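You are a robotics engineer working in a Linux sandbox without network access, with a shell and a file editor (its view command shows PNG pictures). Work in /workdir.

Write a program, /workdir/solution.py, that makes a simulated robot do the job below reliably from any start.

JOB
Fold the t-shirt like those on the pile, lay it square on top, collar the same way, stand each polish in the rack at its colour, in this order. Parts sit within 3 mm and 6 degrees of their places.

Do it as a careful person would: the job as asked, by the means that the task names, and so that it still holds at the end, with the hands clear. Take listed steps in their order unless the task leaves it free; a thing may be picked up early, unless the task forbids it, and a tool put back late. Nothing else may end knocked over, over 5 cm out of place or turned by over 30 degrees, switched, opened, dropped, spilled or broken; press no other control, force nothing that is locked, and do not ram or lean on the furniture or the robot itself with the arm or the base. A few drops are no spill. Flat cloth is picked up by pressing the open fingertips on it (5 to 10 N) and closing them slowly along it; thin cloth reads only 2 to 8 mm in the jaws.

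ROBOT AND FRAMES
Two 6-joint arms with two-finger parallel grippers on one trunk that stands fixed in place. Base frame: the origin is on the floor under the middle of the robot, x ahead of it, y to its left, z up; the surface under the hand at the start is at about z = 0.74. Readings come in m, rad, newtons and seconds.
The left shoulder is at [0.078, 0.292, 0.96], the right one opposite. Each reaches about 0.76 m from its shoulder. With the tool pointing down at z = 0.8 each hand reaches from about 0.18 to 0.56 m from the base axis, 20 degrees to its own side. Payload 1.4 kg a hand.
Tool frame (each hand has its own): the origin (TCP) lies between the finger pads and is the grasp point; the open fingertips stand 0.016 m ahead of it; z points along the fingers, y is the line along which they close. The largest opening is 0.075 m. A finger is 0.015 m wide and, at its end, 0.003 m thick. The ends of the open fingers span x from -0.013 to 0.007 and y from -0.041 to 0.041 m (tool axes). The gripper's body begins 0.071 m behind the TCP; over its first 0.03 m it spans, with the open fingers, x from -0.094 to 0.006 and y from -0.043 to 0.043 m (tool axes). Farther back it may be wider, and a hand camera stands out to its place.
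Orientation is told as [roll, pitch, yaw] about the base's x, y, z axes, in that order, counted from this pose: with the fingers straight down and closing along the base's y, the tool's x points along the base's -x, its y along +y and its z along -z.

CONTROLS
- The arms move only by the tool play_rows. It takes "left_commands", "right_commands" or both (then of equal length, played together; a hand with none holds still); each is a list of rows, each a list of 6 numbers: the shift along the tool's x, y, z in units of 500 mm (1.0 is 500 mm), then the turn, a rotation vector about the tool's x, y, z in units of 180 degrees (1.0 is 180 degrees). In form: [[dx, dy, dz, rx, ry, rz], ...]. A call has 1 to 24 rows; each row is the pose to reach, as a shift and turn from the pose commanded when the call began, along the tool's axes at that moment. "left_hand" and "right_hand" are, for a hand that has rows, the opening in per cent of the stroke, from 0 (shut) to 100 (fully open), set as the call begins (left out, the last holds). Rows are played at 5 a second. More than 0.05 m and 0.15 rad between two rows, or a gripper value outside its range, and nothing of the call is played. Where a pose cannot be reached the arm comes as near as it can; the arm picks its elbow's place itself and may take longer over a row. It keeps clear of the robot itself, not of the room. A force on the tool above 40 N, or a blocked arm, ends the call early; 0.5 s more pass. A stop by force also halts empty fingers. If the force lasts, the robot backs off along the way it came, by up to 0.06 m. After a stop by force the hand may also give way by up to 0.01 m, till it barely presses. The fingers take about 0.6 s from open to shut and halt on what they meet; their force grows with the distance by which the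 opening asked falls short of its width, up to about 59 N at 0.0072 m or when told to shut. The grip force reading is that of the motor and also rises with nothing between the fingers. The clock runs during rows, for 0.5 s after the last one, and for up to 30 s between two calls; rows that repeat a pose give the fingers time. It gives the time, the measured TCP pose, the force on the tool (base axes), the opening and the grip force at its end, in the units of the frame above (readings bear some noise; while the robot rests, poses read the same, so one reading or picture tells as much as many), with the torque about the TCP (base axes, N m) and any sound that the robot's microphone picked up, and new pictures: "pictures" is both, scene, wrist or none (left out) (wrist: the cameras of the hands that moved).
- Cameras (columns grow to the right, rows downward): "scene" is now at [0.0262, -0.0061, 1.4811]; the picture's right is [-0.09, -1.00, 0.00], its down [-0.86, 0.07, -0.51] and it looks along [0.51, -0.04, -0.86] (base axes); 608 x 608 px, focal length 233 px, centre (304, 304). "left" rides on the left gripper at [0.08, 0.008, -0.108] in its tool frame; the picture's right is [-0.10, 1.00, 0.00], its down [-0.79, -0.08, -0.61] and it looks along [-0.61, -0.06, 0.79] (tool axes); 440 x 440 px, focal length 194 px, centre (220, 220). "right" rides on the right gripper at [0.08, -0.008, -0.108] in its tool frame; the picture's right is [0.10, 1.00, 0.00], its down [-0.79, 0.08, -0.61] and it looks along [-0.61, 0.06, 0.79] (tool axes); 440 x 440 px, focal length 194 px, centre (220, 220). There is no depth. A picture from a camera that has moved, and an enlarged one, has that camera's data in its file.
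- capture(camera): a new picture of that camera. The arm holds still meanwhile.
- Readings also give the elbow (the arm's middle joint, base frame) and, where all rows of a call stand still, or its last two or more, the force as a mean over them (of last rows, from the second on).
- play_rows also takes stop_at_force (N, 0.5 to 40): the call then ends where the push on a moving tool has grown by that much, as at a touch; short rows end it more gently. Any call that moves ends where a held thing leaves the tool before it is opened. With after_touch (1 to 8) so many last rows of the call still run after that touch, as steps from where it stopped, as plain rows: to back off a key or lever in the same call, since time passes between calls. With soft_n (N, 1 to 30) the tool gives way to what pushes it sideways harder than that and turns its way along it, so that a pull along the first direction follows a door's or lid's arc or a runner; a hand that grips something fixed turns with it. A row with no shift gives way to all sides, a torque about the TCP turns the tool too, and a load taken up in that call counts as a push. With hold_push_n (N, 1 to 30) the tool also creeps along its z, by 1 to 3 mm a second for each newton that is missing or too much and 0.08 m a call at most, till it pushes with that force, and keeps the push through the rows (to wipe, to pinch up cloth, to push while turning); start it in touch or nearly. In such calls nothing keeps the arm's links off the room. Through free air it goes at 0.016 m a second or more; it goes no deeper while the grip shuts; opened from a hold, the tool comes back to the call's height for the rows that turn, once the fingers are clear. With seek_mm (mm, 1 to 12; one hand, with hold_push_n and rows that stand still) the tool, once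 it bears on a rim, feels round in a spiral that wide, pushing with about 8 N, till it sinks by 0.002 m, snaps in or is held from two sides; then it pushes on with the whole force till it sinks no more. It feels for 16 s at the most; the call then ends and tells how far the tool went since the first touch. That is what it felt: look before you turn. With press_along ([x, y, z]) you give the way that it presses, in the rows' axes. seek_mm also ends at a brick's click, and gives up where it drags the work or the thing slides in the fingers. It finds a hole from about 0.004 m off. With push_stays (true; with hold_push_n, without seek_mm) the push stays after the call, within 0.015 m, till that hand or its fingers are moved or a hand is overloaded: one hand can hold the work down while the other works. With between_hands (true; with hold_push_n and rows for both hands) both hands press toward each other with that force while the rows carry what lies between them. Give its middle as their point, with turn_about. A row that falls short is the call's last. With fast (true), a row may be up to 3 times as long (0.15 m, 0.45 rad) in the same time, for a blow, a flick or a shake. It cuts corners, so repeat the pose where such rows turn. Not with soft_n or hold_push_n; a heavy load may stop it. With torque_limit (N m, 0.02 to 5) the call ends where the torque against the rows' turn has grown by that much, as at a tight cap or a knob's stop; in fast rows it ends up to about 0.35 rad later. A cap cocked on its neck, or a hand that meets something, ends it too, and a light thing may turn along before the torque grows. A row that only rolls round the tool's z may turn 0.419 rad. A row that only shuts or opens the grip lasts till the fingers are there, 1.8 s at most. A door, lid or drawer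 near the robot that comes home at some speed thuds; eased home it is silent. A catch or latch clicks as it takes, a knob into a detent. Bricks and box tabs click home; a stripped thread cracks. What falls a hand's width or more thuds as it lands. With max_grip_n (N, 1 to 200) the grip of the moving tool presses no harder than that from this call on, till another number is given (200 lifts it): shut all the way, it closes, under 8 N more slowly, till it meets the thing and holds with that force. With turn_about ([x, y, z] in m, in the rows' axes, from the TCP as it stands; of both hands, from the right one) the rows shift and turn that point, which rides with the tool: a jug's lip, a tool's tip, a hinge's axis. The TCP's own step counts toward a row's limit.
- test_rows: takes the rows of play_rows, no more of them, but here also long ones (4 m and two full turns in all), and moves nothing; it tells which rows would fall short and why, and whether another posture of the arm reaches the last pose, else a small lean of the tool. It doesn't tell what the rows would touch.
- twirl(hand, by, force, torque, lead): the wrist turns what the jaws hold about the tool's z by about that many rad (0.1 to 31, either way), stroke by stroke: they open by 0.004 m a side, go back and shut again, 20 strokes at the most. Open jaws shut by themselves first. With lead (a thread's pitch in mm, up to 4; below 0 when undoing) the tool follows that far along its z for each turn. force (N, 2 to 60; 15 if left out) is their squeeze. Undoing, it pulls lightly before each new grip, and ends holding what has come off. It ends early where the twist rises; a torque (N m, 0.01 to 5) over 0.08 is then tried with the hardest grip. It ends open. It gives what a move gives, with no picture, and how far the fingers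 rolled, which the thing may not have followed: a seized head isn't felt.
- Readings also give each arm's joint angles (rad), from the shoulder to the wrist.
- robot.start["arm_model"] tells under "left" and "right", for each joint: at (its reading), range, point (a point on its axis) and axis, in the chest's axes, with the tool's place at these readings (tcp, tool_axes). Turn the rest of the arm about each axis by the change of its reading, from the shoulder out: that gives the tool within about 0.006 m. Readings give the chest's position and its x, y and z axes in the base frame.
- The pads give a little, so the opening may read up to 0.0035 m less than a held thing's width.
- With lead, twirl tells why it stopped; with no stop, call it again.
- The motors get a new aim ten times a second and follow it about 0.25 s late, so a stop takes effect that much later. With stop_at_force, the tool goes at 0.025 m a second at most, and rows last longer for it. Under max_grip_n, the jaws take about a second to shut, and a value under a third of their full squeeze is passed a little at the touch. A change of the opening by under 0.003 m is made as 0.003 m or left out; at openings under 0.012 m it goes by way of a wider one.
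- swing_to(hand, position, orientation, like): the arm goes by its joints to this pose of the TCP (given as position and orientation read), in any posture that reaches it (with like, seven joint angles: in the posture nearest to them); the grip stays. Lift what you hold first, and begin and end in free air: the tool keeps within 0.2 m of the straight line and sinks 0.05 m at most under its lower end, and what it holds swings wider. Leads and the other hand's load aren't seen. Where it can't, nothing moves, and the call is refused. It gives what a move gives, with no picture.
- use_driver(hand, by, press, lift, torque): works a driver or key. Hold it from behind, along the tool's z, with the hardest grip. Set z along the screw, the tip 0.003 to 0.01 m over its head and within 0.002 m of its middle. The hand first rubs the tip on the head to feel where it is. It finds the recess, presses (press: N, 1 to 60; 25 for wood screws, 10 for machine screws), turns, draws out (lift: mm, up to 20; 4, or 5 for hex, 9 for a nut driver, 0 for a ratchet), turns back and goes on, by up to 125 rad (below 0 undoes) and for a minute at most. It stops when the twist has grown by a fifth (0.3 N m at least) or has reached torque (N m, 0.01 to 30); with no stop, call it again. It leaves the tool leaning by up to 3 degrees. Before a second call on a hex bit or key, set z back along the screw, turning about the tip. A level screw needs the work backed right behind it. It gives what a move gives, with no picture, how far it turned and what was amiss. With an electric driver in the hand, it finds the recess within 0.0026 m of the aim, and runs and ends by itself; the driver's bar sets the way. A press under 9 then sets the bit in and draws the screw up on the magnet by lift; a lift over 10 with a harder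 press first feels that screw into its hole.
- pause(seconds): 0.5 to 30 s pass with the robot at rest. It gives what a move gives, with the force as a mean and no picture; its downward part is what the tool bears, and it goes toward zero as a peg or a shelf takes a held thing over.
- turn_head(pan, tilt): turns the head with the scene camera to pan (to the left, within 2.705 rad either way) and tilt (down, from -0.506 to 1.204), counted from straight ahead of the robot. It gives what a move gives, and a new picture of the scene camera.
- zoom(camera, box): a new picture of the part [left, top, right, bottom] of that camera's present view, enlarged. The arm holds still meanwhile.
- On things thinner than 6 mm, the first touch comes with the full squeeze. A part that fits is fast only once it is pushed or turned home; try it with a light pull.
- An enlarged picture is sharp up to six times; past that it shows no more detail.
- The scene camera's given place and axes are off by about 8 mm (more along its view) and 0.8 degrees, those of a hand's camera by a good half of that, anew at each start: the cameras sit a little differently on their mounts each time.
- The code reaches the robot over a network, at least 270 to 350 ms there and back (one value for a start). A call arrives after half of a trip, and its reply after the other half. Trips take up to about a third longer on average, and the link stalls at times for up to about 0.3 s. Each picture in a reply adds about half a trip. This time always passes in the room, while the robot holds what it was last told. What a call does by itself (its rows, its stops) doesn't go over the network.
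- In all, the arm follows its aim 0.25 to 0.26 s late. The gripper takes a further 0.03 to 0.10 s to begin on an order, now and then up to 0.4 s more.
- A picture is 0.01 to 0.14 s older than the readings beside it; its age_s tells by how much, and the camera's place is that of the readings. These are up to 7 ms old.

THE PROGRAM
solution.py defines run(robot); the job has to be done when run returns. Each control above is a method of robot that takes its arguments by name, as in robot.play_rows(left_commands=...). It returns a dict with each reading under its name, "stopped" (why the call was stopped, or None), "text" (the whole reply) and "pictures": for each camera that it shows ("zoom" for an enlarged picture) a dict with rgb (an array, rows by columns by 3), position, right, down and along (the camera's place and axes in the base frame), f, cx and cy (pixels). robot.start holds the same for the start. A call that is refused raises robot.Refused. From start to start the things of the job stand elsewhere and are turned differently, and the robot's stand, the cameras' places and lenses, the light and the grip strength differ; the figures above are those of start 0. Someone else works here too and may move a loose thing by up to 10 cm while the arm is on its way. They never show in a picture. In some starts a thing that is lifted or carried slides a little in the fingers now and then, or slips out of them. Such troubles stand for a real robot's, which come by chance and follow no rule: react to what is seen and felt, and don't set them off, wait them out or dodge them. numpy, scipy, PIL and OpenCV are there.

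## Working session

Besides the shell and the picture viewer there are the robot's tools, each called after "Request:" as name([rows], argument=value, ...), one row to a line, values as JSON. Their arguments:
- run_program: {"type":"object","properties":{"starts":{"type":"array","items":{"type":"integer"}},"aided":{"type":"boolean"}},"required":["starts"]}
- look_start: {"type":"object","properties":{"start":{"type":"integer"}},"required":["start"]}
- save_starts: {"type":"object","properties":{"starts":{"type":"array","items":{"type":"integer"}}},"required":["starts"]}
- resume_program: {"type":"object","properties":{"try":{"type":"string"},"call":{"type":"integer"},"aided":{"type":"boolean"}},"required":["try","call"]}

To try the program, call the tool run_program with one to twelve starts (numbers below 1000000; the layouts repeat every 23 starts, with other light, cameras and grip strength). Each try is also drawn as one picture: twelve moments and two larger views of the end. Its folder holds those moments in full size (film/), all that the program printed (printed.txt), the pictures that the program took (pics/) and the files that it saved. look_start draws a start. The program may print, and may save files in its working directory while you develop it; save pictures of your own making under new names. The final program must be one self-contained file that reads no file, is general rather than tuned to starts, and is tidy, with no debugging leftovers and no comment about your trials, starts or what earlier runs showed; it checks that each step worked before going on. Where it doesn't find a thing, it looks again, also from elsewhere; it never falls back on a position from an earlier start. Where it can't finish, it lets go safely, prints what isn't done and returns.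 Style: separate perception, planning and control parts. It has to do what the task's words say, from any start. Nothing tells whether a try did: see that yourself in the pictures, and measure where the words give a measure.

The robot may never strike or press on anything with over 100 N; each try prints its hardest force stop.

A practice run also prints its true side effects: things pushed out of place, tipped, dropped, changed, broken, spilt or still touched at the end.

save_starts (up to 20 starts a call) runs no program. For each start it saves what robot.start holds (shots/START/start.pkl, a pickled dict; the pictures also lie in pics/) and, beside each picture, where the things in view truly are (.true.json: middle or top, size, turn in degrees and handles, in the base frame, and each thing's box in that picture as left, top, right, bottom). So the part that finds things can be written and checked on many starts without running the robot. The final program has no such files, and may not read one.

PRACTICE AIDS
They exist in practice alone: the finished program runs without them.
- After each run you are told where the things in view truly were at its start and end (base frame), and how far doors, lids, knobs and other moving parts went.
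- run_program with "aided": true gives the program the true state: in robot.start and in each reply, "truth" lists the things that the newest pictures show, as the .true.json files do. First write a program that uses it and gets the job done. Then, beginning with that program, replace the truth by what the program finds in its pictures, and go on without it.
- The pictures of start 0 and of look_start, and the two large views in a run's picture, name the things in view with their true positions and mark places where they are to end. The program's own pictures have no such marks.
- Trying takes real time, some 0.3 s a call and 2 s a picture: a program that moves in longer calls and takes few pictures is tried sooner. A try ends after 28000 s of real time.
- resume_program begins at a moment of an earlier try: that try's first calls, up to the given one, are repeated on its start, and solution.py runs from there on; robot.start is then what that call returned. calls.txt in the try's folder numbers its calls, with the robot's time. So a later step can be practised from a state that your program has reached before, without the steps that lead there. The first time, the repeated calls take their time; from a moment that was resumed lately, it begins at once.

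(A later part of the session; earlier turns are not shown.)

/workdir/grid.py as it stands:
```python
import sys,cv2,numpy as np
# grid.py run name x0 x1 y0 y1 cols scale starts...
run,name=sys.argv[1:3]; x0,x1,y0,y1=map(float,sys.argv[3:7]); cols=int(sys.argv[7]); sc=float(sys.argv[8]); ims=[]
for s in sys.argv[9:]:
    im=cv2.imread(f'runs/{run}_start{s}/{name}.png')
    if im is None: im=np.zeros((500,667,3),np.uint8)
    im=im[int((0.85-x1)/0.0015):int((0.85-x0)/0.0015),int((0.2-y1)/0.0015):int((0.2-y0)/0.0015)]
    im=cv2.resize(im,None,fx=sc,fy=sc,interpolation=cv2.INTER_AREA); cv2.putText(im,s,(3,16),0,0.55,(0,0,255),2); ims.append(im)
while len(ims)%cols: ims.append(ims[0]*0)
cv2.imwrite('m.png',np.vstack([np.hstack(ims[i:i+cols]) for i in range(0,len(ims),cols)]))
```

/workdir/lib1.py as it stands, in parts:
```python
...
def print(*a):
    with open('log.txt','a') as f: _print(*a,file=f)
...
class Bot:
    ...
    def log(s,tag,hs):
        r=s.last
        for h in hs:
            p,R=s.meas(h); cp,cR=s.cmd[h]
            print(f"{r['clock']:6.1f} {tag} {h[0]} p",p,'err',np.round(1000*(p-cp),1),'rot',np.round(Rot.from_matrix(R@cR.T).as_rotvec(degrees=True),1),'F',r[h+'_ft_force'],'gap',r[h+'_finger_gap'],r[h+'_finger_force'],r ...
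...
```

```bash
cd /workdir; python3 grid.py 020 a_half 0.33 0.75 -0.45 0.15 4 0.95 0 23 46 69 92 115 138 161 47 70 93 116; grep -h TRIAL runs/020_*/log.txt | python3 -c "
import sys,numpy as np
A=np.array([[float(x) for x in l.split()[1:]] for l in sys.stdin])
for w in (35,52,70):
    for i in range(6):
        print(w,i,sorted(A[(A[:,3]==w)&(A[:,1]==i),6].tolist()))
"; sed -n 1,60p runs/020_start0/log.txt | cut -c1-200
```

```text
35 0 [2.2, 2.3, 2.7, 2.9]
35 1 [1.0, 3.3, 3.8, 6.5]
35 2 [2.1, 2.5, 6.4]
35 3 [2.1, 2.2, 2.7, 3.1]
35 4 [0.0, 0.0, 2.6, 4.2]
35 5 [2.0, 2.5, 5.6]
52 0 [2.2, 3.2, 4.8, 6.0]
52 1 [4.3, 6.5, 6.6, 6.8]
52 2 [3.5, 5.0, 6.1, 8.7]
52 3 [4.6, 6.1, 6.8]
52 4 [3.9, 4.2, 4.3, 8.2]
52 5 [4.6, 5.1, 5.2, 5.6]
70 0 [4.3, 4.6, 5.1, 7.9]
70 1 [4.8, 5.0, 5.1, 7.2]
70 2 [5.3, 5.7, 6.6, 8.5]
70 3 [6.5, 6.8, 6.9, 8.0]
70 4 [0.0, 6.5, 7.9]
70 5 [3.1, 6.1, 6.9, 7.0]
V 0
   5.7 clear l p [0.3599 0.498  0.9302] err [-0.1 -2.   0.2] rot [0.3 0.1 0.2] F [2.0, 0.5, 0.7] gap 0.0749 0.0 
   5.7 clear r p [ 0.1631 -0.6393  0.9308] err [3.1 0.7 0.8] rot [ 0.1  0.2 -0.1] F [1.3, -3.2, 0.6] gap 0.0749 0.1 
   truth {'centre': [0.524, -0.14, 0.742], 'top_z': 0.747, 'own_corners': [[0.264, 0.042, 0.742], [0.264, -0.322, 0.743], [0.651, -0.415, 0.743], [0.651, 0.134, 0.743]], 'lies_open': 1.0, 'neck': [0.7
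off [0.0134 0.0027]
{ 0.245 0.26 (0.035, 0.035)
  11.7 above l p [0.5075 0.0064 0.7437] err [-1.5 -0.6  3.7] rot [-0.1 -0.1  0.3] F [-10.0, 6.5, 1.5] gap 0.0499 0.1 
  11.7 above r p [ 0.5096 -0.2877  0.7448] err [ 0.6 -0.7  4.8] rot [-0.1 -0.3 -0. ] F [-9.8, -0.4, 1.8] gap 0.0499 0.1 
  13.8 press l p [0.5088 0.0067 0.7422] err [-0.2 -0.3  2.2] rot [-0.3 -0.5  0.4] F [0.6, 0.6, 5.3] gap 0.0502 0.5 
  16.4 pinch l p [0.5131 0.0046 0.74  ] err [ 4.1 -2.4 -0. ] rot [-1.3 -1.5  0.2] F [8.2, -5.1, 5.6] gap 0.0019 59.1 
  18.4 press r p [ 0.5105 -0.2885  0.7437] err [ 1.5 -1.5  3.7] rot [-0.1 -0.6 -0.2] F [-2.1, 0.1, 5.8] gap 0.0499 0.0 
  24.2 pinch r p [ 0.519  -0.2887  0.7426] err [10.  -1.7  2.6] rot [-0.2 -2.2  0.1] F [-1.0, 0.7, 9.6] gap 0.0041 19.9 
  25.9 up l p [ 0.5044 -0.005   0.7731] err [ -4.6   4.6 -34.9] rot [ 0.3  0.9 -0.2] F [4.6, -1.7, 0.1] gap 0.0019 59.1 
  25.9 up r p [ 0.5079 -0.2866  0.784 ] err [ -1.1  -6.9 -25.6] rot [-0.3  0.1  0.2] F [-0.5, -0.4, -1.5] gap 0.0041 18.7 
  29.6 lift l p [ 0.6802 -0.0445  1.01  ] err [-2.4 -2.9 10. ] rot [-0.1  1.  -0.2] F [4.9, -3.0, 0.8] gap 0.0019 58.7 
  29.6 lift r p [ 0.6057 -0.3242  0.9998] err [ 0.3  5.3 -0.2] rot [0.1 1.  0.3] F [3.8, -0.1, 0.6] gap 0.0038 18.5 
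  32.6 lay l p [0.4531 0.0246 0.7593] err [2.4 4.1 7.3] rot [ 0.1  0.3 -0.2] F [-0.2, -0.4, 2.0] gap 0.0019 58.8 
  32.6 lay r p [ 0.3764 -0.2634  0.7585] err [2.9 4.  6.5] rot [ 0.6 -0.3  0.2] F [3.0, 0.1, 1.6] gap 0.0038 18.2 
  34.9 away l p [0.4253 0.0297 0.895 ] err [ 1.8  1.9 10. ] rot [-0.1  0.1 -0.1] F [-3.0, 3.8, -3.0] gap 0.0259 0.0 
  34.9 away r p [ 0.3439 -0.2572  0.8887] err [-2.5  2.9  3.8] rot [-0.   0.3  0.4] F [-0.3, -1.4, -2.8] gap 0.0259 0.1 
  39.7 clear l p [0.3603 0.4983 0.9406] err [ 0.3 -1.7 10.6] rot [ 0.1  0.3 -0.2] F [2.7, 2.0, -1.0] gap 0.0259 0.0 
  39.7 clear r p [ 0.16   -0.6363  0.9364] err [-0.   3.7  6.4] rot [-0.1  0.1  0.3] F [-0.3, 4.0, -1.4] gap 0.0259 0.1 
   truth {'centre': [0.505, -0.151, 0.752], 'top_z': 0.779, 'own_corners': [[0.554, -0.018, 0.742], [0.567, -0.313, 0.742], [0.452, -0.326, 0.741], [0.559, 0.021, 0.741]], 'lies_open': 0.49, 'neck': [
HALF ang -16.251325945427006 fold [ 0.4066 -0.1291] width 0.3525011579949184 neck along 0.23141713969173794 neck side 0.0008667159834450933 len 0.23347127545096824
  45.9 above r p [ 0.6086 -0.0671  0.7545] err [-1.5  6.7  9.5] rot [0.2 0.  0. ] F [-2.2, -1.2, 4.3] gap 0.0348 0.1 
  49.5 press r p [ 0.6166 -0.0648  0.7537] err [6.4 9.1 8.7] rot [ 1.8 -3.3 -0.1] F [2.4, 0.5, 5.2] gap 0.0348 0.1 
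  52.6 slow r p [ 0.6207 -0.0604  0.7534] err [10.5 13.4  8.4] rot [ 3.1 -5.5  0.4] F [1.7, 0.2, 7.2] gap 0.0022 11.2 
  53.6 pinch r p [ 0.6207 -0.0604  0.7534] err [10.5 13.4  8.4] rot [ 3.1 -5.5  0.4] F [1.5, 0.7, 8.0] gap 0.0022 10.6 
TRIAL 0 0 4 35 1 32 2.2 5.2 14 8.0
  54.9 up r p [ 0.6186 -0.0638  0.7799] err [-27.7 -13.9 -41.2] rot [-0.1  0.6  0.3] F [-11.5, -4.8, 0.4] gap 0.0595 0.1 
  57.6 above r p [ 0.5513 -0.2875  0.7528] err [ 2.6 -2.5  7.8] rot [-0.1  0.3 -0.2] F [-15.4, 0.0, 1.4] gap 0.0516 0.0 
  59.8 press r p [ 0.5516 -0.2878  0.7441] err [ 3.  -2.7 -0.9] rot [-0.   0.  -0.1] F [13.9, 0.3, 2.0] gap 0.0516 0.1 
  65.7 pinch r p [ 0.5518 -0.2828  0.7421] err [ 3.2  2.3 -2.9] rot [ 0.7 -0.5  0. ] F [4.1, -0.9, 8.4] gap 0.0065 21.6 
TRIAL 0 1 6 52 0 3 6.5 2.0 6 8.4
  67.4 up r p [ 0.5502 -0.2863  0.7874] err [ -4.5  -3.6 -27.7] rot [ 0.2  0.1 -0. ] F [-7.0, -0.8, -0.8] gap 0.0598 0.1 
  69.6 above r p [ 0.4582 -0.141   0.7525] err [3.7 2.  7.5] rot [ 0.2 -0.2  0. ] F [-3.6, -1.6, -0.2] gap 0.0698 0.0 
  71.7 press r p [ 0.4591 -0.1404  0.7434] err [ 4.5  2.6 -1.6] rot [ 0.3 -0.3  0. ] F [-2.5, -0.9, 6.2] gap 0.0696 0.1 
  74.5 pinch r p [ 0.4606 -0.1415  0.7418] err [ 6.   1.6 -3.2] rot [ 0.1 -0.5  0.1] F [-3.1, -0.6, 11.8] gap 0.0053 59.2 
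TRIAL 0 2 9 70 0 0 5.3 6.2 6 11.8
  76.2 up r p [ 0.4546 -0.1444  0.7835] err [ -6.   -2.9 -31.3] rot [-0.3  0.6  0. ] F [0.0, 0.5, -1.0] gap 0.0605 0.0 
  78.5 above r p [ 0.5828 -0.1757  0.757 ] err [ 3.4  3.8 12. ] rot [-0.  -0.3  0.2] F [-0.2, -0.2, 1.4] gap 0.0355 0.1 
  82.1 press r p [ 0.6011 -0.1695  0.7523] err [21.7  9.9  7.3] rot [ 2.4 -8.1  0.1] F [-0.7, 0.0, 9.9] gap 0.0355 0.1 
  85.1 slow r p [ 0.6075 -0.1646  0.7517] err [28.1 14.8  6.7] rot [  3.9 -11.2   0.6] F [-6.4, -0.8, 13.4] gap 0.0055 4.7 
  86.7 pinch r p [ 0.6083 -0.1643  0.7516] err [28.9 15.1  6.6] rot [  3.9 -11.4   0.6] F [-2.3, -0.6, 12.9] gap 0.0031 58.9 
TRIAL 0 3 13 35 1 32 3.1 9.9 14 12.9
  88.4 up r p [ 0.5837 -0.1756  0.7581] err [-51.6 -17.6 -61.2] rot [ 0.7 -0.5 -0.1] F [-3.7, -1.2, -0.2] gap 0.0605 0.1 
  90.7 above r p [ 0.4924 -0.033   0.7574] err [ 5.6 -0.4 12.4] rot [ 0.8 -1.1 -0.3] F [-4.0, -3.3, 4.4] gap 0.0504 0.0 
  94.3 press r p [ 0.4973 -0.0291  0.7563] err [10.5  3.6 11.3] rot [ 2.  -2.6 -0.2] F [0.0, -0.3, 6.9] gap 0.0504 0.0 
  97.7 slow r p [ 0.5001 -0.0226  0.7558] err [13.3 10.1 10.8] rot [ 3.4 -3.8  0.5] F [-3.0, -0.7, 7.1] gap 0.0158 4.8 
  99.3 pinch r p [ 0.5019 -0.0239  0.7556] err [15.1  8.7 10.6] rot [ 3.2 -4.4  0.3] F [-0.7, -0.5, 6.7] gap 0.0082 53.9 
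TRIAL 0 4 4 52 1 32 8.2 6.9 14 6.7
 100.5 up r p [ 0.5012 -0.0273  0.7892] err [-24.1 -18.1 -34.1] rot [-0.5  0.8 -0.1] F [-5.0, -3.7, -1.4] gap 0.06 0.0 
 103.1 above r p [ 0.4264 -0.2505  0.7546] err [4.  3.  9.6] rot [ 0.1 -0.5  0.2] F [-0.2, -0.2, 2.9] gap 0.0698 0.1 
 106.8 press r p [ 0.4357 -0.2463  0.7508] err [13.3  7.2  5.8] rot [ 1.3 -3.8  0.3] F [-1.7, -0.8, 8.8] gap 0.0698 0.0 
 112.7 slow r p [ 0.4428 -0.2383  0.7507] err [20.4 15.2  5.7] rot [ 3.1 -5.9  1.2] F [-1.4, 1.9, 8.7] gap 0.0043 9.7 
 114.2 pinch r p [ 0.4431 -0.2383  0.7506] err [20.7 15.1  5.6] rot [ 3.2 -6.1  1.1] F [-2.6, 1.0, 8.9] gap 0.0031 58.9 
TRIAL 0 5 6 70 1 32 3.1 8.8 14 8.9
 115.5 up r p [ 0.4397 -0.2465  0.7958] err [-30.9 -11.7 -22.5] rot [ 0.4  0.5 -0.1] F [-3.3, -1.5, -1.9] gap 0.0598 0.1 
 118.9 clear r p [ 0.1621 -0.6427  0.9331] err [ 2.1 -2.7  3.1] rot [-0.2  0.2 -0. ] F [-2.0, 9.4, -3.2] gap 0.0598 0.1 
   truth {'centre': [0.488, -0.074, 0.753], 'top_z': 0.797, 'own_corners': [[0.559, 0.03, 0.744], [0.572, -0.16, 0.742], [0.518, -0.29, 0.753], [0.545, 0.06, 0.741]], 'lies_open': 0.39, 'neck': [0.551
```

View /workdir/m.png

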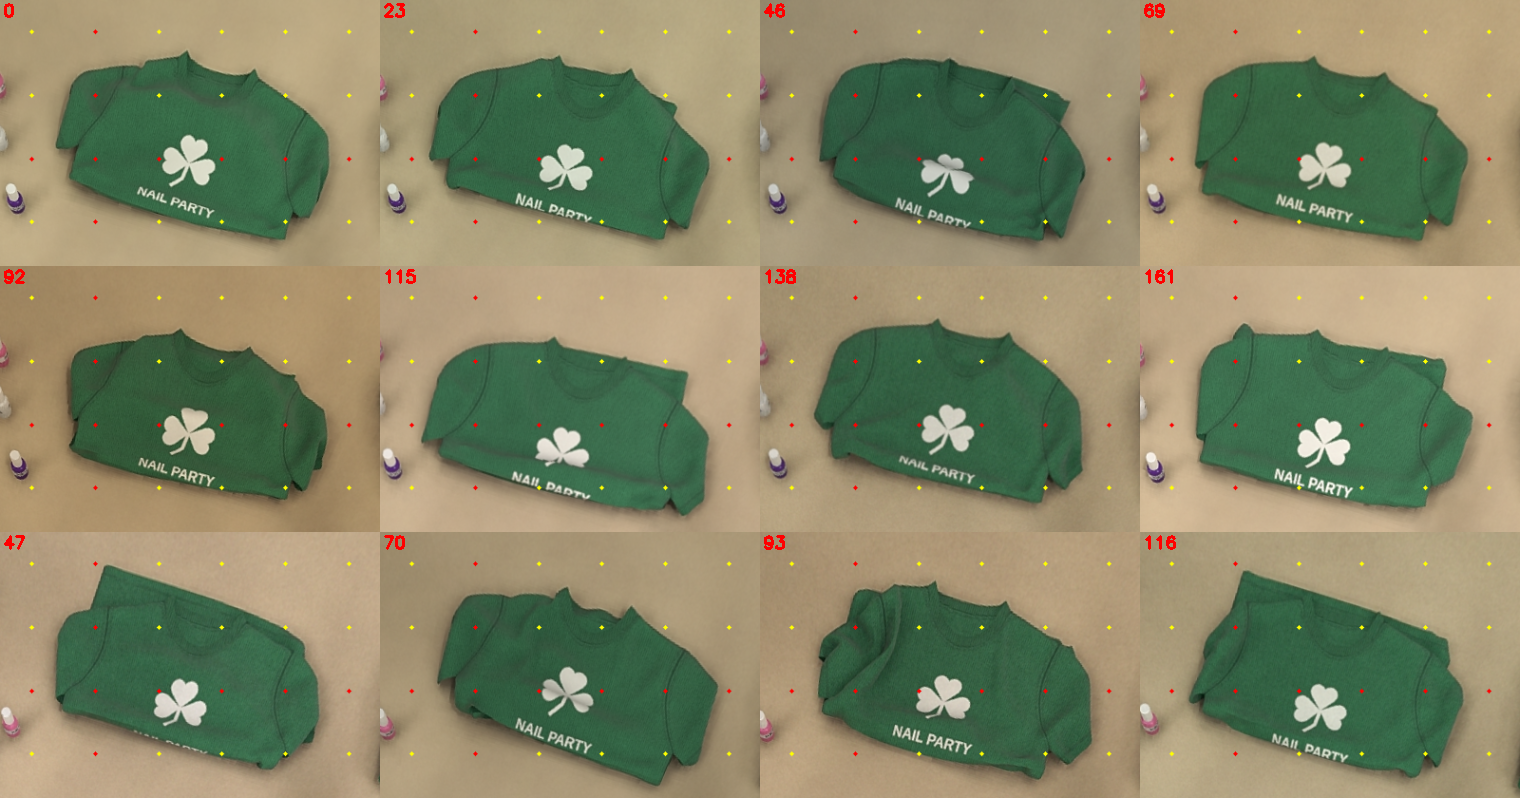

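```bash
cd /workdir; for r in 012 013 014 015 016 017 018 019 020; do n=$(ls -d runs/${r}_* | wc -l); a=$(stat -c %Y runs/${r}_*/film.png | sort -n | tail -1); echo $r $n $(date -d @$a +%H:%M:%S) $(tail -qn1 runs/${r}_*/calls.txt | head -3 | cut -c1-40); done; ls -la --time-style=full-iso runs/020_start0 runs/020_start138; cat runs/020_start0/calls.txt | head -20 | cut -c1-200; cat f6.py | sed -n '/^def run/,$p'
```

```text
012 6 00:00:00 10 22.2 s play_rows 10 22.5 s play_rows 10 24.3 s play_rows
013 6 00:00:00 21 53.5 s zoom 21 54.7 s zoom 22 56.1 s zoom
014 12 00:00:00 30 77.7 s zoom 41 111.5 s zoom 42 110.2 s zoom
015 12 00:00:00 43 105.3 s zoom 43 114.6 s zoom 20 50.3 s zoom
016 2 00:00:00 33 19.4 s test_rows 32 21.3 s test_rows
017 12 00:00:00 56 148.9 s zoom 51 135.2 s zoom 50 138.9 s zoom
018 12 00:00:00 30 64.2 s zoom 30 67.0 s zoom 20 40.3 s zoom
019 12 00:00:00 52 137.1 s zoom 29 86.5 s zoom 29 79.5 s zoom
020 12 00:00:00 44 119.2 s zoom 45 120.0 s zoom 43 112.9 s zoom
runs/020_start0:
total 1668
drwxr-xr-x   4 agent agent   4096 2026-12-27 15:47:29.706229101 +0000 .
drwxr-xr-x 124 agent agent   4096 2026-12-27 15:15:41.198137862 +0000 ..
-rw-r--r--   1 agent agent 343801 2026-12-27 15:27:02.022170410 +0000 a_half.png
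-rw-r--r--   1 agent agent 331631 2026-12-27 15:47:06.474227990 +0000 b_after.png
-rw-r--r--   1 agent agent    861 1970-01-01 00:00:00.000000000 +0000 calls.txt
drwxr-xr-x   2 agent agent   4096 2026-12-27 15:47:29.682229100 +0000 film
-rw-r--r--   1 agent agent 978959 1970-01-01 00:00:00.000000000 +0000 film.png
-rw-r--r--   1 agent agent   6715 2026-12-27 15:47:06.434227988 +0000 log.txt
drwxr-xr-x   2 agent agent   4096 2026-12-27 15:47:06.419823033 +0000 pics
-rw-r--r--   1 agent agent      0 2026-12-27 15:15:39.196764786 +0000 printed.txt
-rw-r--r--   1 agent agent  20373 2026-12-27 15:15:38.642137740 +0000 solution.py

runs/020_start138:
total 1352
drwxr-xr-x   4 agent agent   4096 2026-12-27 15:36:07.914196507 +0000 .
drwxr-xr-x 124 agent agent   4096 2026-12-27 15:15:41.198137862 +0000 ..
-rw-r--r--   1 agent agent 390397 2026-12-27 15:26:35.018169119 +0000 a_half.png
-rw-r--r--   1 agent agent    498 1970-01-01 00:00:00.000000000 +0000 calls.txt
drwxr-xr-x   2 agent agent   4096 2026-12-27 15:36:07.906196506 +0000 film
-rw-r--r--   1 agent agent 936131 1970-01-01 00:00:00.000000000 +0000 film.png
-rw-r--r--   1 agent agent   4280 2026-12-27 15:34:39.378315196 +0000 log.txt
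drwxr-xr-x   2 agent agent   4096 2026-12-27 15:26:34.976984073 +0000 pics
-rw-r--r--   1 agent agent    751 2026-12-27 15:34:39.378315196 +0000 printed.txt
-rw-r--r--   1 agent agent  20373 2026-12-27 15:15:40.121545074 +0000 solution.py
1 1.3 s turn_head
2 5.7 s play_rows
3 6.0 s zoom
4 11.7 s play_rows
5 13.8 s play_rows
6 16.4 s play_rows
7 18.4 s play_rows
8 24.2 s play_rows
9 25.9 s play_rows
10 29.6 s play_rows
11 32.6 s play_rows
12 34.9 s play_rows
13 39.7 s play_rows
14 40.0 s zoom
15 45.9 s play_rows
16 49.5 s play_rows
17 52.6 s play_rows
18 53.6 s play_rows
19 54.9 s play_rows
20 57.6 s play_rows
def run(robot):
    S=[0,23,46,69,92,115,138,161,47,70,93,116]
    V=variant(robot,S); print('V',V)
    b=Bot(robot); fk=type(robot).__name__=='Fake'
    t=b.truth()[0]; c=t['centre'][1]; x0=t['own_corners'][0][0]
    b.last=robot.turn_head(pan=-0.3,tilt=1.0); b.cam=b.last['pictures']['scene']
    travel(b,CLEAR,'clear')
    P=blob(b.look(),[0.5,c],0.743); b.off=np.array([x0+0.262,c])-P.mean(0); print('off',b.off)
    home=pile(b)
    #  stage ins        sm    T     a   wl wr  dn    df   lyaw tl  W
    K=[(1,(0.03,0.03),0.245,0.27,-18,55,60,0.015,0.022,0,25,0.21),(0,(0.03,0.03),0.245,0.255,-18,55,60,0.015,0.022,0,25,0.21),
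       (1,(0.045,0.045),0.245,0.27,-18,70,70,0.02,0.03,0,0,0.21),(0,(0.075,0.075),0.245,0.27,-18,70,70,0.02,0.015,0,25,0.20),
       (1,(0.03,0.03),0.235,0.26,-12,45,50,0.012,0.03,0,35,0.20),(0,(0.02,0.02),0.25,0.29,-12,55,70,0.012,0.022,-90,25,0.20),
       (1,(0.045,0.03),0.24,0.25,-18,55,60,0.015,0.022,-90,25,0.20),(0,(0.045,0.045),0.24,0.24,-18,65,65,0.025,0.035,0,0,0.21),
       (1,(0.03,0.03),0.245,0.27,-18,55,60,0.015,0.022,0,25,0.21),(0,(0.045,0.045),0.245,0.26,-18,70,70,0.02,0.022,0,25,0.20),
       (1,(0.04,0.04),0.24,0.26,-12,65,65,0.018,0.03,0,25,0.20),(0,(0.03,0.03),0.24,0.28,-12,45,50,0.015,0.015,0,0,0.20)][V]
    print('{',K); st,ins,sm,T,a,wl,wr,dn,df,lyaw,tl,W=K
    Cs=np.array([0.54,c-0.015])
    halffold(b,x0,c,Cs,a,ins,sm,T); travel(b,CLEAR,'clear')
    if fk: a,F,N=a,Cs-0.122*unit(a),Cs+0.117*unit(a)
    else: a,F,N=halfpose(b,Cs,a,'a_half')
    if st:
        P,ps=shove(b,(0.385,-0.42),-63,0.015,5,False); z0=0.781; travel(b,{'right':CLEAR['right']},'clear'); snap(b,'b_staged',0.76)
    else: P,ps,z0=np.array([0.40,-0.27]),-60,0.74
    sidefold(b,a,F,N,P,ps,z0,W,wl,wr,dn,df,lyaw,tl)
    travel(b,{'left':CLEAR['left']},'clear'); travel(b,{'right':CLEAR['right']},'clear')
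    snap(b,'c_laid',z0+0.02); b.look(np.r_[P,z0],0.25)
    if st:
        shove(b,*home,0.008,3,True,3); travel(b,{'right':CLEAR['right']},'clear'); snap(b,'d_end',0.8); b.look(np.r_[home[0],z0],0.25)
```

```bash
cd /workdir; ls runs/019_start93/pics runs/019_start93/film; cat crop.py; python3 - <<'E'
import cv2,glob,numpy as np
ims=[]
for s in (93,70,47,0):
    fs=sorted(glob.glob(f'runs/019_start{s}/pics/*zoom*.png')); print(s,[f.split('/')[-1] for f in fs])
E
```

```text
runs/019_start93/film:
00_0s.png
01_6s.png
02_19s.png
03_25s.png
04_40s.png
05_53s.png
06_67s.png
07_85s.png
08_97s.png
09_104s.png
10_122s.png
11_133s.png

runs/019_start93/pics:
000_left.json
000_left.png
000_right.json
000_right.png
000_scene.json
000_scene.png
001_scene.json
001_scene.png
003_zoom.json
003_zoom.png
005_zoom.json
005_zoom.png
021_zoom.json
021_zoom.png
026_zoom.json
026_zoom.png
031_zoom.json
031_zoom.png
034_zoom.json
034_zoom.png
039_right.json
039_right.png
042_left.json
042_left.png
047_zoom.json
047_zoom.png
054_zoom.json
054_zoom.png
055_zoom.json
055_zoom.png
056_zoom.json
056_zoom.png
061_zoom.json
061_zoom.png
066_zoom.json
066_zoom.png
069_zoom.json
069_zoom.png
070_zoom.json
070_zoom.png
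import sys,cv2,numpy as np,glob
# crop.py run glob l t r b cols scale starts...
run,g=sys.argv[1:3]; l,t,r,b,cols=map(int,sys.argv[3:8]); sc=float(sys.argv[8]); ims=[]
for s in sys.argv[9:]:
    pat,_,idx=g.partition('@'); f=sorted(glob.glob(f'runs/{run}_start{s}/{pat}'))
    try: im=cv2.imread(f[int(idx or -1)])[t:b,l:r]
    except Exception: im=np.zeros((b-t,r-l,3),np.uint8)
    im=cv2.resize(im,None,fx=sc,fy=sc,interpolation=cv2.INTER_CUBIC if sc>1 else cv2.INTER_AREA); cv2.putText(im,s,(3,16),0,0.55,(0,0,255),2); ims.append(im)
while len(ims)%cols: ims.append(ims[0]*0)
cv2.imwrite('m.png',np.vstack([np.hstack(ims[i:i+cols]) for i in range(0,len(ims),cols)]))
93 ['003_zoom.png', '005_zoom.png', '021_zoom.png', '026_zoom.png', '031_zoom.png', '034_zoom.png', '047_zoom.png', '054_zoom.png', '055_zoom.png', '056_zoom.png', '061_zoom.png', '066_zoom.png', '069_zoom.png', '070_zoom.png']
70 ['003_zoom.png', '004_zoom.png', '033_zoom.png', '041_zoom.png', '042_zoom.png']
47 ['003_zoom.png', '005_zoom.png', '021_zoom.png', '027_zoom.png', '032_zoom.png', '035_zoom.png', '048_zoom.png', '055_zoom.png', '056_zoom.png', '057_zoom.png', '062_zoom.png', '067_zoom.png', '070_zoom.png', '071_zoom.png']
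0 ['003_zoom.png', '004_zoom.png', '021_zoom.png', '026_zoom.png', '032_zoom.png', '034_zoom.png', '048_zoom.png', '055_zoom.png', '056_zoom.png', '057_zoom.png', '062_zoom.png', '068_zoom.png', '071_zoom.png', '072_zoom.png']
```

View /workdir/runs/019_start93/film.png

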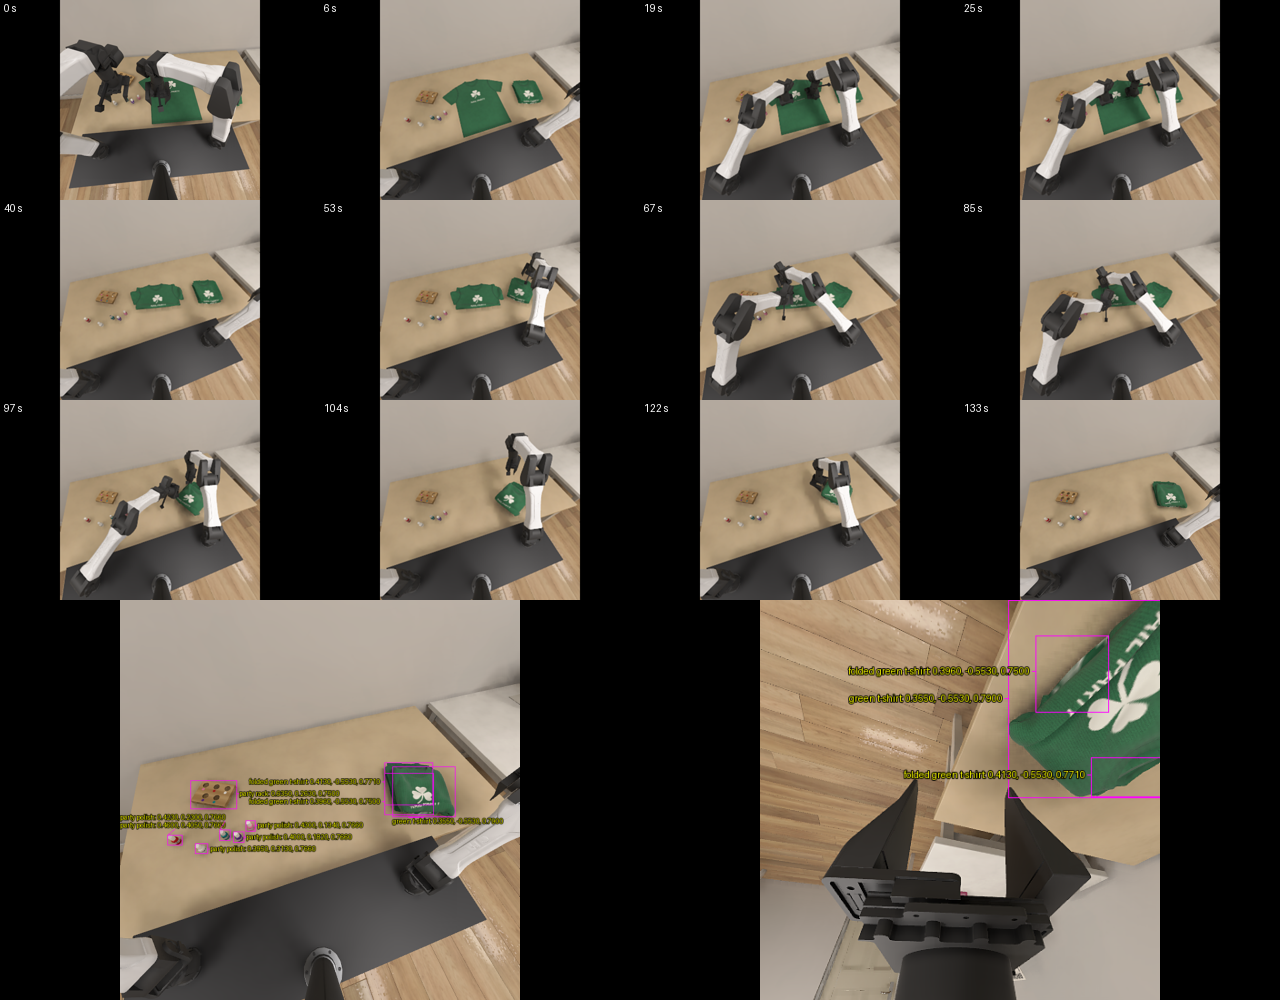

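```bash
cd /workdir; python3 - <<'E'
import cv2,glob,numpy as np
L=[('93','047'),('93','055'),('93','070'),('47','048'),('47','056'),('47','071'),('70','033'),('70','042'),('0','056')]
ims=[]
for s,k in L:
    im=cv2.imread(f'runs/019_start{s}/pics/{k}_zoom.png'); print(im.shape); im=cv2.resize(im,(480,480),interpolation=cv2.INTER_AREA); cv2.putText(im,s+' '+k,(3,16),0,0.55,(0,0,255),2); ims.append(im)
cv2.imwrite('m.png',np.vstack([np.hstack(ims[i:i+3]) for i in (0,3,6)]))
E
grep -n -A22 "PILE" runs/019_start93/log.txt | sed -n 28,75p | cut -c1-210
```

```text
(608, 608, 3)
(608, 608, 3)
(608, 608, 3)
(608, 608, 3)
(608, 608, 3)
(608, 608, 3)
(608, 608, 3)
(608, 608, 3)
(608, 608, 3)
34-  53.2 above r p [ 0.5636 -0.6564  0.7601] err [1.9 0.8 8.1] rot [-0.2 -0.4 -0.1] F [-14.2, 8.8, 1.8] gap 0.0749 0.0 
35-  56.1 push r p [ 0.4592 -0.5631  0.7678] err [ 14.5 -10.2  15.8] rot [-2.4 -3.  -0.5] F [3.7, -2.2, 1.5] gap 0.0749 0.1 
36-  57.8 off r p [ 0.4633 -0.5797  0.8622] err [1.  3.5 0.2] rot [ 0.1  0.3 -0.1] F [-1.3, 1.2, -3.2] gap 0.0749 0.0 
37-   truth {'centre': [0.513, -0.145, 0.747], 'top_z': 0.772, 'own_corners': [[0.654, 0.003, 0.747], [0.588, -0.333, 0.742], [0.481, -0.346, 0.741], [0.574, 0.056, 0.741]], 'lies_open': 0.52, 'neck': [0.638, -
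38:PILE [([0.428, -0.487, 0.75], -52.0), ([0.415, -0.436, 0.771], -63.0)]
39-  61.0 clear r p [ 0.1611 -0.6374  0.931 ] err [1.1 2.6 1. ] rot [ 0.4  0.2 -0.3] F [0.9, -5.1, 0.1] gap 0.0749 0.0 
40-   truth {'centre': [0.513, -0.145, 0.747], 'top_z': 0.772, 'own_corners': [[0.654, 0.003, 0.747], [0.588, -0.333, 0.742], [0.481, -0.346, 0.741], [0.574, 0.056, 0.741]], 'lies_open': 0.52, 'neck': [0.638, -
41-  67.3 above l p [ 0.4583 -0.0301  0.7765] err [-2.3 -1.8  6.5] rot [0.2 0.4 0.3] F [-5.7, 5.5, 0.9] gap 0.0647 0.1 
42-  67.3 above r p [ 0.635  -0.0614  0.7741] err [-0.7  4.   4.1] rot [0.1 0.  0.1] F [-16.2, -7.1, 0.4] gap 0.0647 0.0 
43-  68.4 above l p [ 0.4606 -0.0318  0.7543] err [-0.  -3.6  9.3] rot [-0.1 -0.   0.4] F [-1.1, 1.1, 1.6] gap 0.0647 0.1 
44-  68.4 above r p [ 0.6381 -0.0619  0.7557] err [ 2.4  3.6 10.7] rot [ 0.4 -0.5 -0. ] F [8.1, 4.1, -0.7] gap 0.0647 0.1 
45-  70.5 press r p [ 0.6408 -0.061   0.7505] err [5.1 4.4 5.5] rot [ 1.  -2.4 -0.1] F [11.2, 6.3, 1.7] gap 0.0647 0.1 
46-  76.4 pinch r p [ 0.65   -0.0536  0.7481] err [14.3 11.8  3.1] rot [ 3.4 -7.6 -0.1] F [1.8, 1.5, 8.0] gap 0.0069 11.3 
47-  78.6 press l p [ 0.4592 -0.0334  0.7437] err [-1.4 -5.2 -1.3] rot [-0.9 -0.9  0.2] F [1.2, -0.6, 2.4] gap 0.0647 0.0 
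48-  84.5 pinch l p [ 0.4663 -0.0436  0.74  ] err [  5.7 -15.4  -5. ] rot [-3.6 -5.5  0.6] F [-1.5, 1.4, 9.1] gap 0.0063 18.1 
49-  86.0 up l p [ 0.4451 -0.0256  0.7532] err [-19.6   3.5 -46.7] rot [ 0.5 -0.1  0.2] F [2.0, -1.8, -3.5] gap 0.0063 18.6 
50-  86.0 up r p [ 0.6251 -0.0588  0.7517] err [-13.3  -2.3 -48.8] rot [ 0.7 -1.5 -0.1] F [8.4, 3.3, -2.5] gap 0.0069 10.3 
51-  91.5 lift l p [ 0.4092 -0.2856  1.1802] err [ 0.8  1.1 -0.8] rot [1.1 0.8 0.4] F [-0.5, 0.6, 0.0] gap 0.0059 16.8 
52-  91.5 lift r p [ 0.494  -0.4455  1.1777] err [-5.9 -0.2 -3.3] rot [0.  0.5 0.4] F [3.8, -1.6, 3.7] gap 0.0066 9.1 
53-   truth {'centre': [0.443, -0.343, 1.075], 'top_z': 1.209, 'own_corners': [[0.515, -0.456, 1.124], [0.49, -0.402, 0.912], [0.444, -0.308, 0.851], [0.492, -0.353, 1.039]], 'lies_open': 0.09, 'neck': [0.493, 
54-  96.9 lay l p [ 0.4154 -0.2844  0.809 ] err [-1.6 -2.6 11. ] rot [ 0.1 -0.1  0. ] F [-1.6, 2.2, 2.0] gap 0.0059 16.5 
55-  96.9 lay r p [ 0.5017 -0.4409  0.8022] err [-6.8 -0.6  4.2] rot [ 0.  -0.2 -0. ] F [3.3, -1.4, 1.4] gap 0.0066 9.1 
56-  98.9 away l p [ 0.4106 -0.2271  0.9028] err [-0.  -3.7  6.6] rot [-0.  -0.3  0.3] F [7.2, -7.7, -0.5] gap 0.03 0.1 
57-  98.9 away r p [ 0.5073 -0.4208  0.9236] err [-6.1 -1.8 -0.9] rot [0.2 0.  0.1] F [13.1, -1.4, 2.8] gap 0.0294 0.1 
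58- 104.2 clear l p [0.3619 0.4981 0.9352] err [ 1.9 -1.9  5.2] rot [-0.1 -0.3  0.1] F [3.2, 1.2, 1.3] gap 0.03 0.2 
59- 107.5 clear r p [ 0.1533 -0.6411  0.9283] err [-6.7 -1.1 -1.7] rot [0.2 0.2 0. ] F [3.2, -10.2, 1.4] gap 0.0294 0.1 
60-   truth {'centre': [0.374, -0.394, 0.79], 'top_z': 0.823, 'own_corners': [[0.466, -0.484, 0.783], [0.392, -0.485, 0.783], [0.393, -0.369, 0.783], [0.36, -0.444, 0.791]], 'lies_open': 0.27, 'neck': [0.435, -
--
63:PILE [([0.428, -0.487, 0.75], -52.0), ([0.415, -0.436, 0.771], -63.0)]
64-PLAN [(0, 12, 0.121), (3, 36, 0.057)] -> (array([ 0.4535, -0.5197]), np.float64(-48.0)) tool (28, 0, -7)
65- 113.4 above r p [ 0.285  -0.2839  0.7589] err [-4.9  0.9  1.9] rot [ 0.4 -0.6  0. ] F [-0.9, -0.4, 1.9] gap 0.0749 0.0 
66- 116.3 push r p [ 0.3405 -0.4161  0.7577] err [-14.   11.    0.7] rot [2.  1.1 1.4] F [-4.6, 4.7, 6.8] gap 0.0749 0.0 
67- 117.9 off r p [ 0.3226 -0.4008  0.8649] err [-8.5  0.3 -2.1] rot [0.2 0.3 0.2] F [-2.0, -1.3, -3.6] gap 0.0749 0.1 
68-   truth {'centre': [0.421, -0.461, 0.791], 'top_z': 0.821, 'own_corners': [[0.53, -0.528, 0.783], [0.459, -0.545, 0.783], [0.434, -0.432, 0.783], [0.419, -0.513, 0.791]], 'lies_open': 0.26, 'neck': [0.504, 
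69:PILE [([0.434, -0.493, 0.75], -51.0), ([0.468, -0.49, 0.771], -50.0)]
70-PLAN [(3, 34, 0.057)] -> (array([ 0.4242, -0.5685]), np.float64(-13.799999999999997)) tool (5, 180, 0)
71- 122.4 above r p [ 0.5132 -0.3781  0.7567] err [-4.8 -2.7  4.7] rot [-0.1 -0.9 -0.1] F [-0.5, -0.1, 1.8] gap 0.0749 0.0 
72- 125.1 push r p [ 0.386  -0.4365  0.7495] err [-3.4  5.6 -2.5] rot [ 1.3 -0.4  0.2] F [2.5, 1.3, -0.4] gap 0.0749 0.0 
73- 126.9 off r p [ 0.3884 -0.4064  0.8571] err [-9.4  1.7 -4.9] rot [ 1.2  0.3 -0. ] F [-5.5, 0.2, -1.4] gap 0.0749 0.0 
74-   truth {'centre': [0.355, -0.553, 0.79], 'top_z': 0.82, 'own_corners': [[0.483, -0.556, 0.783], [0.429, -0.606, 0.783], [0.351, -0.522, 0.782], [0.379, -0.599, 0.791]], 'lies_open': 0.26, 'neck': [0.469, -
75:PILE [([0.396, -0.553, 0.75], -20.0), ([0.413, -0.553, 0.771], -20.0)]
76- 132.1 clear r p [ 0.1524 -0.6398  0.9302] err [-7.6  0.2  0.2] rot [-0.1  0.2  0.5] F [-0.2, 4.1, -1.2] gap 0.0749 0.0 
77-   truth {'centre': [0.355, -0.553, 0.79], 'top_z': 0.82, 'own_corners': [[0.483, -0.556, 0.783], [0.429, -0.606, 0.783], [0.351, -0.522, 0.782], [0.379, -0.599, 0.791]], 'lies_open': 0.26, 'neck': [0.469, -
78-   truth {'centre': [0.355, -0.553, 0.79], 'top_z': 0.82, 'own_corners': [[0.483, -0.556, 0.783], [0.429, -0.606, 0.783], [0.351, -0.522, 0.782], [0.379, -0.599, 0.791]], 'lies_open': 0.26, 'neck': [0.469, -
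```

View /workdir/m.png

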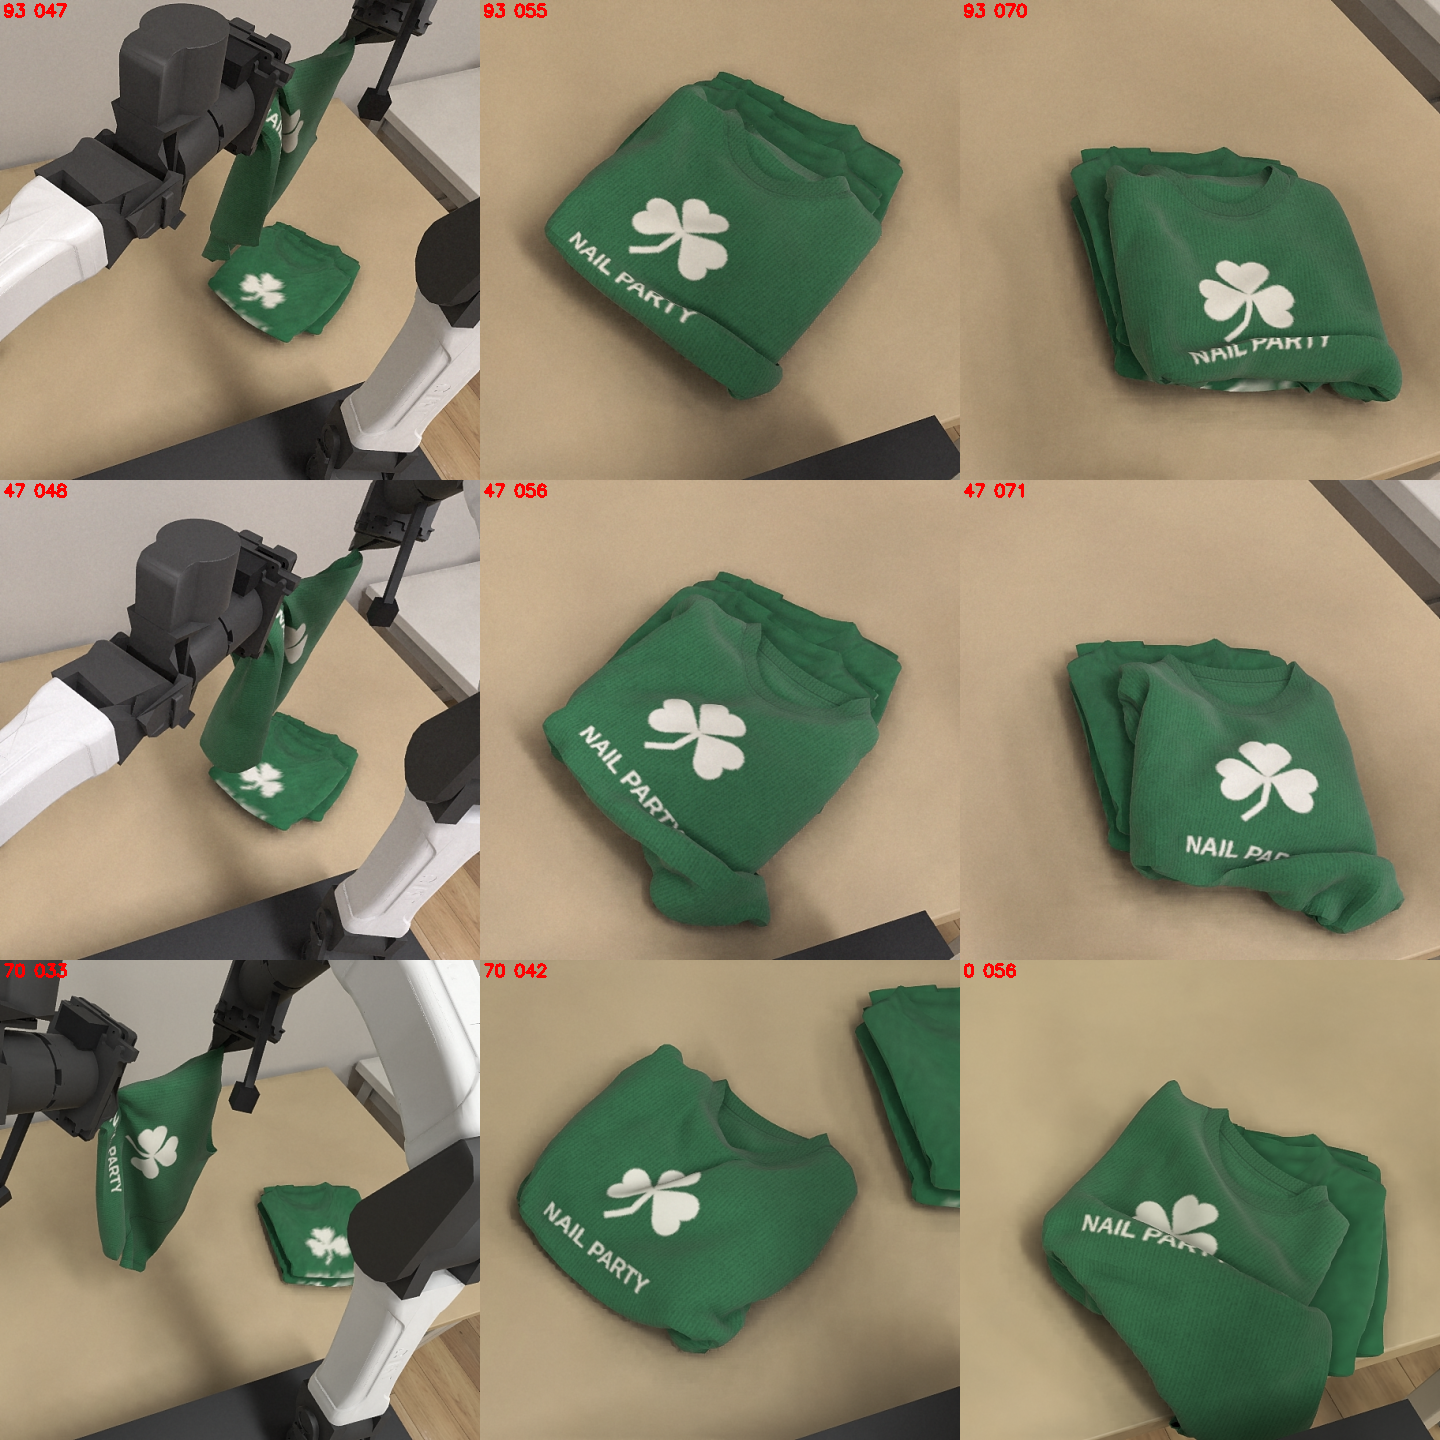

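```bash
cd /workdir; cat > hang.py <<'E'
import sys,re,ast,numpy as np,glob
run=sys.argv[1]
for f in sorted(glob.glob(f'runs/{run}_start*/log.txt')):
    L=open(f).read().split('\n'); P={}; tag=None
    print(f.split('/')[1],[l for l in L if l.startswith('{')][:1])
    for l in L:
        m=re.match(r'\s*[\d.]+ (\w+) ([lr]) p \[([^\]]*)\].*gap ([\d.]+) ([\d.]+)',l)
        if m: P[m[2]]=(np.array(m[3].split(),float),m[4],m[5]); tag=m[1]
        if l.startswith('   truth') and tag in('lift','lift2','still'):
            t=ast.literal_eval(l[9:]); a,b=P['l'][0],P['r'][0]; u=np.r_[(b-a)[:2],0]; D=np.linalg.norm(u); u/=D; n=np.cross([0,0,1],u)
            g=lambda p:np.round(1000*np.array([(p-a)@u,(p-a)@n,a[2]-p[2]])).astype(int).tolist()
            print('  D',round(D,3),P['l'][1:],P['r'][1:],'hemL,hemR,slR,slL',[g(np.array(c)) for c in t['own_corners']],'neck',g(np.array(t['neck'])),'mid',g(np.array(t['centre'])))
E
python3 hang.py 019
```

```text
019_start0 ['{ (1, (0.03, 0.03), 0.245, 0.27, -18, 55, 60, 0.015, 0.022, 0, 25, 0.21)']
  D 0.189 ('0.0029', '59.1') ('0.0031', '20.6') hemL,hemR,slR,slL [[22, 30, 179], [-42, -14, 303], [8, -13, 337], [92, 23, 136]] neck [171, 2, 109] mid [39, -16, 125]
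019_start115 ['{ (0, (0.02, 0.02), 0.25, 0.29, -12, 55, 70, 0.012, 0.022, -90, 25, 0.2)']
  D 0.171 ('0.0075', '9.5') ('0.0', '41.7') hemL,hemR,slR,slL [[0, 18, 168], [97, 14, 274], [31, -69, 326], [-44, 17, 134]] neck [12, 17, 173] mid [19, -24, 116]
019_start116 ['{ (0, (0.03, 0.03), 0.24, 0.28, -12, 45, 50, 0.015, 0.015, 0, 0, 0.2)']
  D 0.2 ('0.0042', '14.6') ('0.0', '43.0') hemL,hemR,slR,slL [[24, 12, 194], [74, -5, 317], [-11, -55, 353], [-49, 44, 157]] neck [73, 43, 221] mid [21, -1, 151]
019_start138 ['{ (1, (0.045, 0.03), 0.24, 0.25, -18, 55, 60, 0.015, 0.022, -90, 25, 0.2)']
  D 0.173 ('0.0067', '7.9') ('0.003', '23.4') hemL,hemR,slR,slL [[5, 6, 163], [58, -13, 286], [0, -65, 338], [87, 12, 140]] neck [163, -2, 125] mid [26, -26, 117]
019_start161 ['{ (0, (0.045, 0.045), 0.24, 0.24, -18, 65, 65, 0.025, 0.035, 0, 0, 0.21)']
  D 0.171 ('0.0024', '59.3') ('0.0036', '9.1') hemL,hemR,slR,slL [[-52, 39, 216], [37, 23, 319], [29, -21, 345], [119, 30, 146]] neck [179, 5, 119] mid [38, -15, 135]
019_start23 ['{ (0, (0.03, 0.03), 0.245, 0.255, -18, 55, 60, 0.015, 0.022, 0, 25, 0.21)']
  D 0.193 ('0.0021', '58.9') ('0.0033', '22.6') hemL,hemR,slR,slL [[-12, 34, 207], [-51, -10, 317], [14, -12, 346], [129, 9, 158]] neck [182, 2, 115] mid [45, -17, 135]
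019_start46 ['{ (1, (0.045, 0.045), 0.245, 0.27, -18, 70, 70, 0.02, 0.03, 0, 0, 0.21)']
  D 0.175 ('0.0043', '37.7') ('0.0035', '59.1') hemL,hemR,slR,slL [[32, -3, 145], [-18, 48, 293], [50, -52, 326], [126, 13, 102]] neck [182, -3, 105] mid [50, -16, 126]
019_start47 ['{ (1, (0.03, 0.03), 0.245, 0.27, -18, 55, 60, 0.015, 0.022, 0, 25, 0.21)']
  D 0.192 ('0.0059', '9.4') ('0.0025', '9.3') hemL,hemR,slR,slL [[48, 37, 171], [43, 59, 307], [29, 4, 351], [118, 29, 142]] neck [180, 6, 112] mid [51, 2, 131]
019_start69 ['{ (0, (0.075, 0.075), 0.245, 0.27, -18, 70, 70, 0.02, 0.015, 0, 25, 0.2)']
  D 0.187 ('0.0', '45.0') ('0.0017', '58.6') hemL,hemR,slR,slL [[72, 148, 403], [230, 66, 403], [188, -27, 404], [209, 43, 129]] neck [217, 26, 152] mid [159, 5, 270]
019_start70 ['{ (0, (0.045, 0.045), 0.245, 0.26, -18, 70, 70, 0.02, 0.022, 0, 25, 0.2)']
  D 0.188 ('0.0042', '18.4') ('0.0034', '56.1') hemL,hemR,slR,slL [[160, -7, 54], [151, 42, 254], [43, -35, 337], [138, 21, 116]] neck [193, -19, 104] mid [75, -7, 115]
019_start92 ['{ (1, (0.03, 0.03), 0.235, 0.26, -12, 45, 50, 0.012, 0.03, 0, 35, 0.2)']
  D 0.183 ('0.0', '44.8') ('0.0039', '21.0') hemL,hemR,slR,slL [[188, 43, 444], [136, 63, 448], [221, 0, 384], [185, 15, 169]] neck [210, 31, 105] mid [159, 3, 258]
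019_start93 ['{ (1, (0.04, 0.04), 0.24, 0.26, -12, 65, 65, 0.018, 0.03, 0, 25, 0.2)']
  D 0.181 ('0.0059', '16.8') ('0.0066', '9.1') hemL,hemR,slR,slL [[200, 14, 56], [141, 17, 268], [36, 20, 329], [98, 42, 141]] neck [182, -2, 86] mid [67, 3, 105]
```

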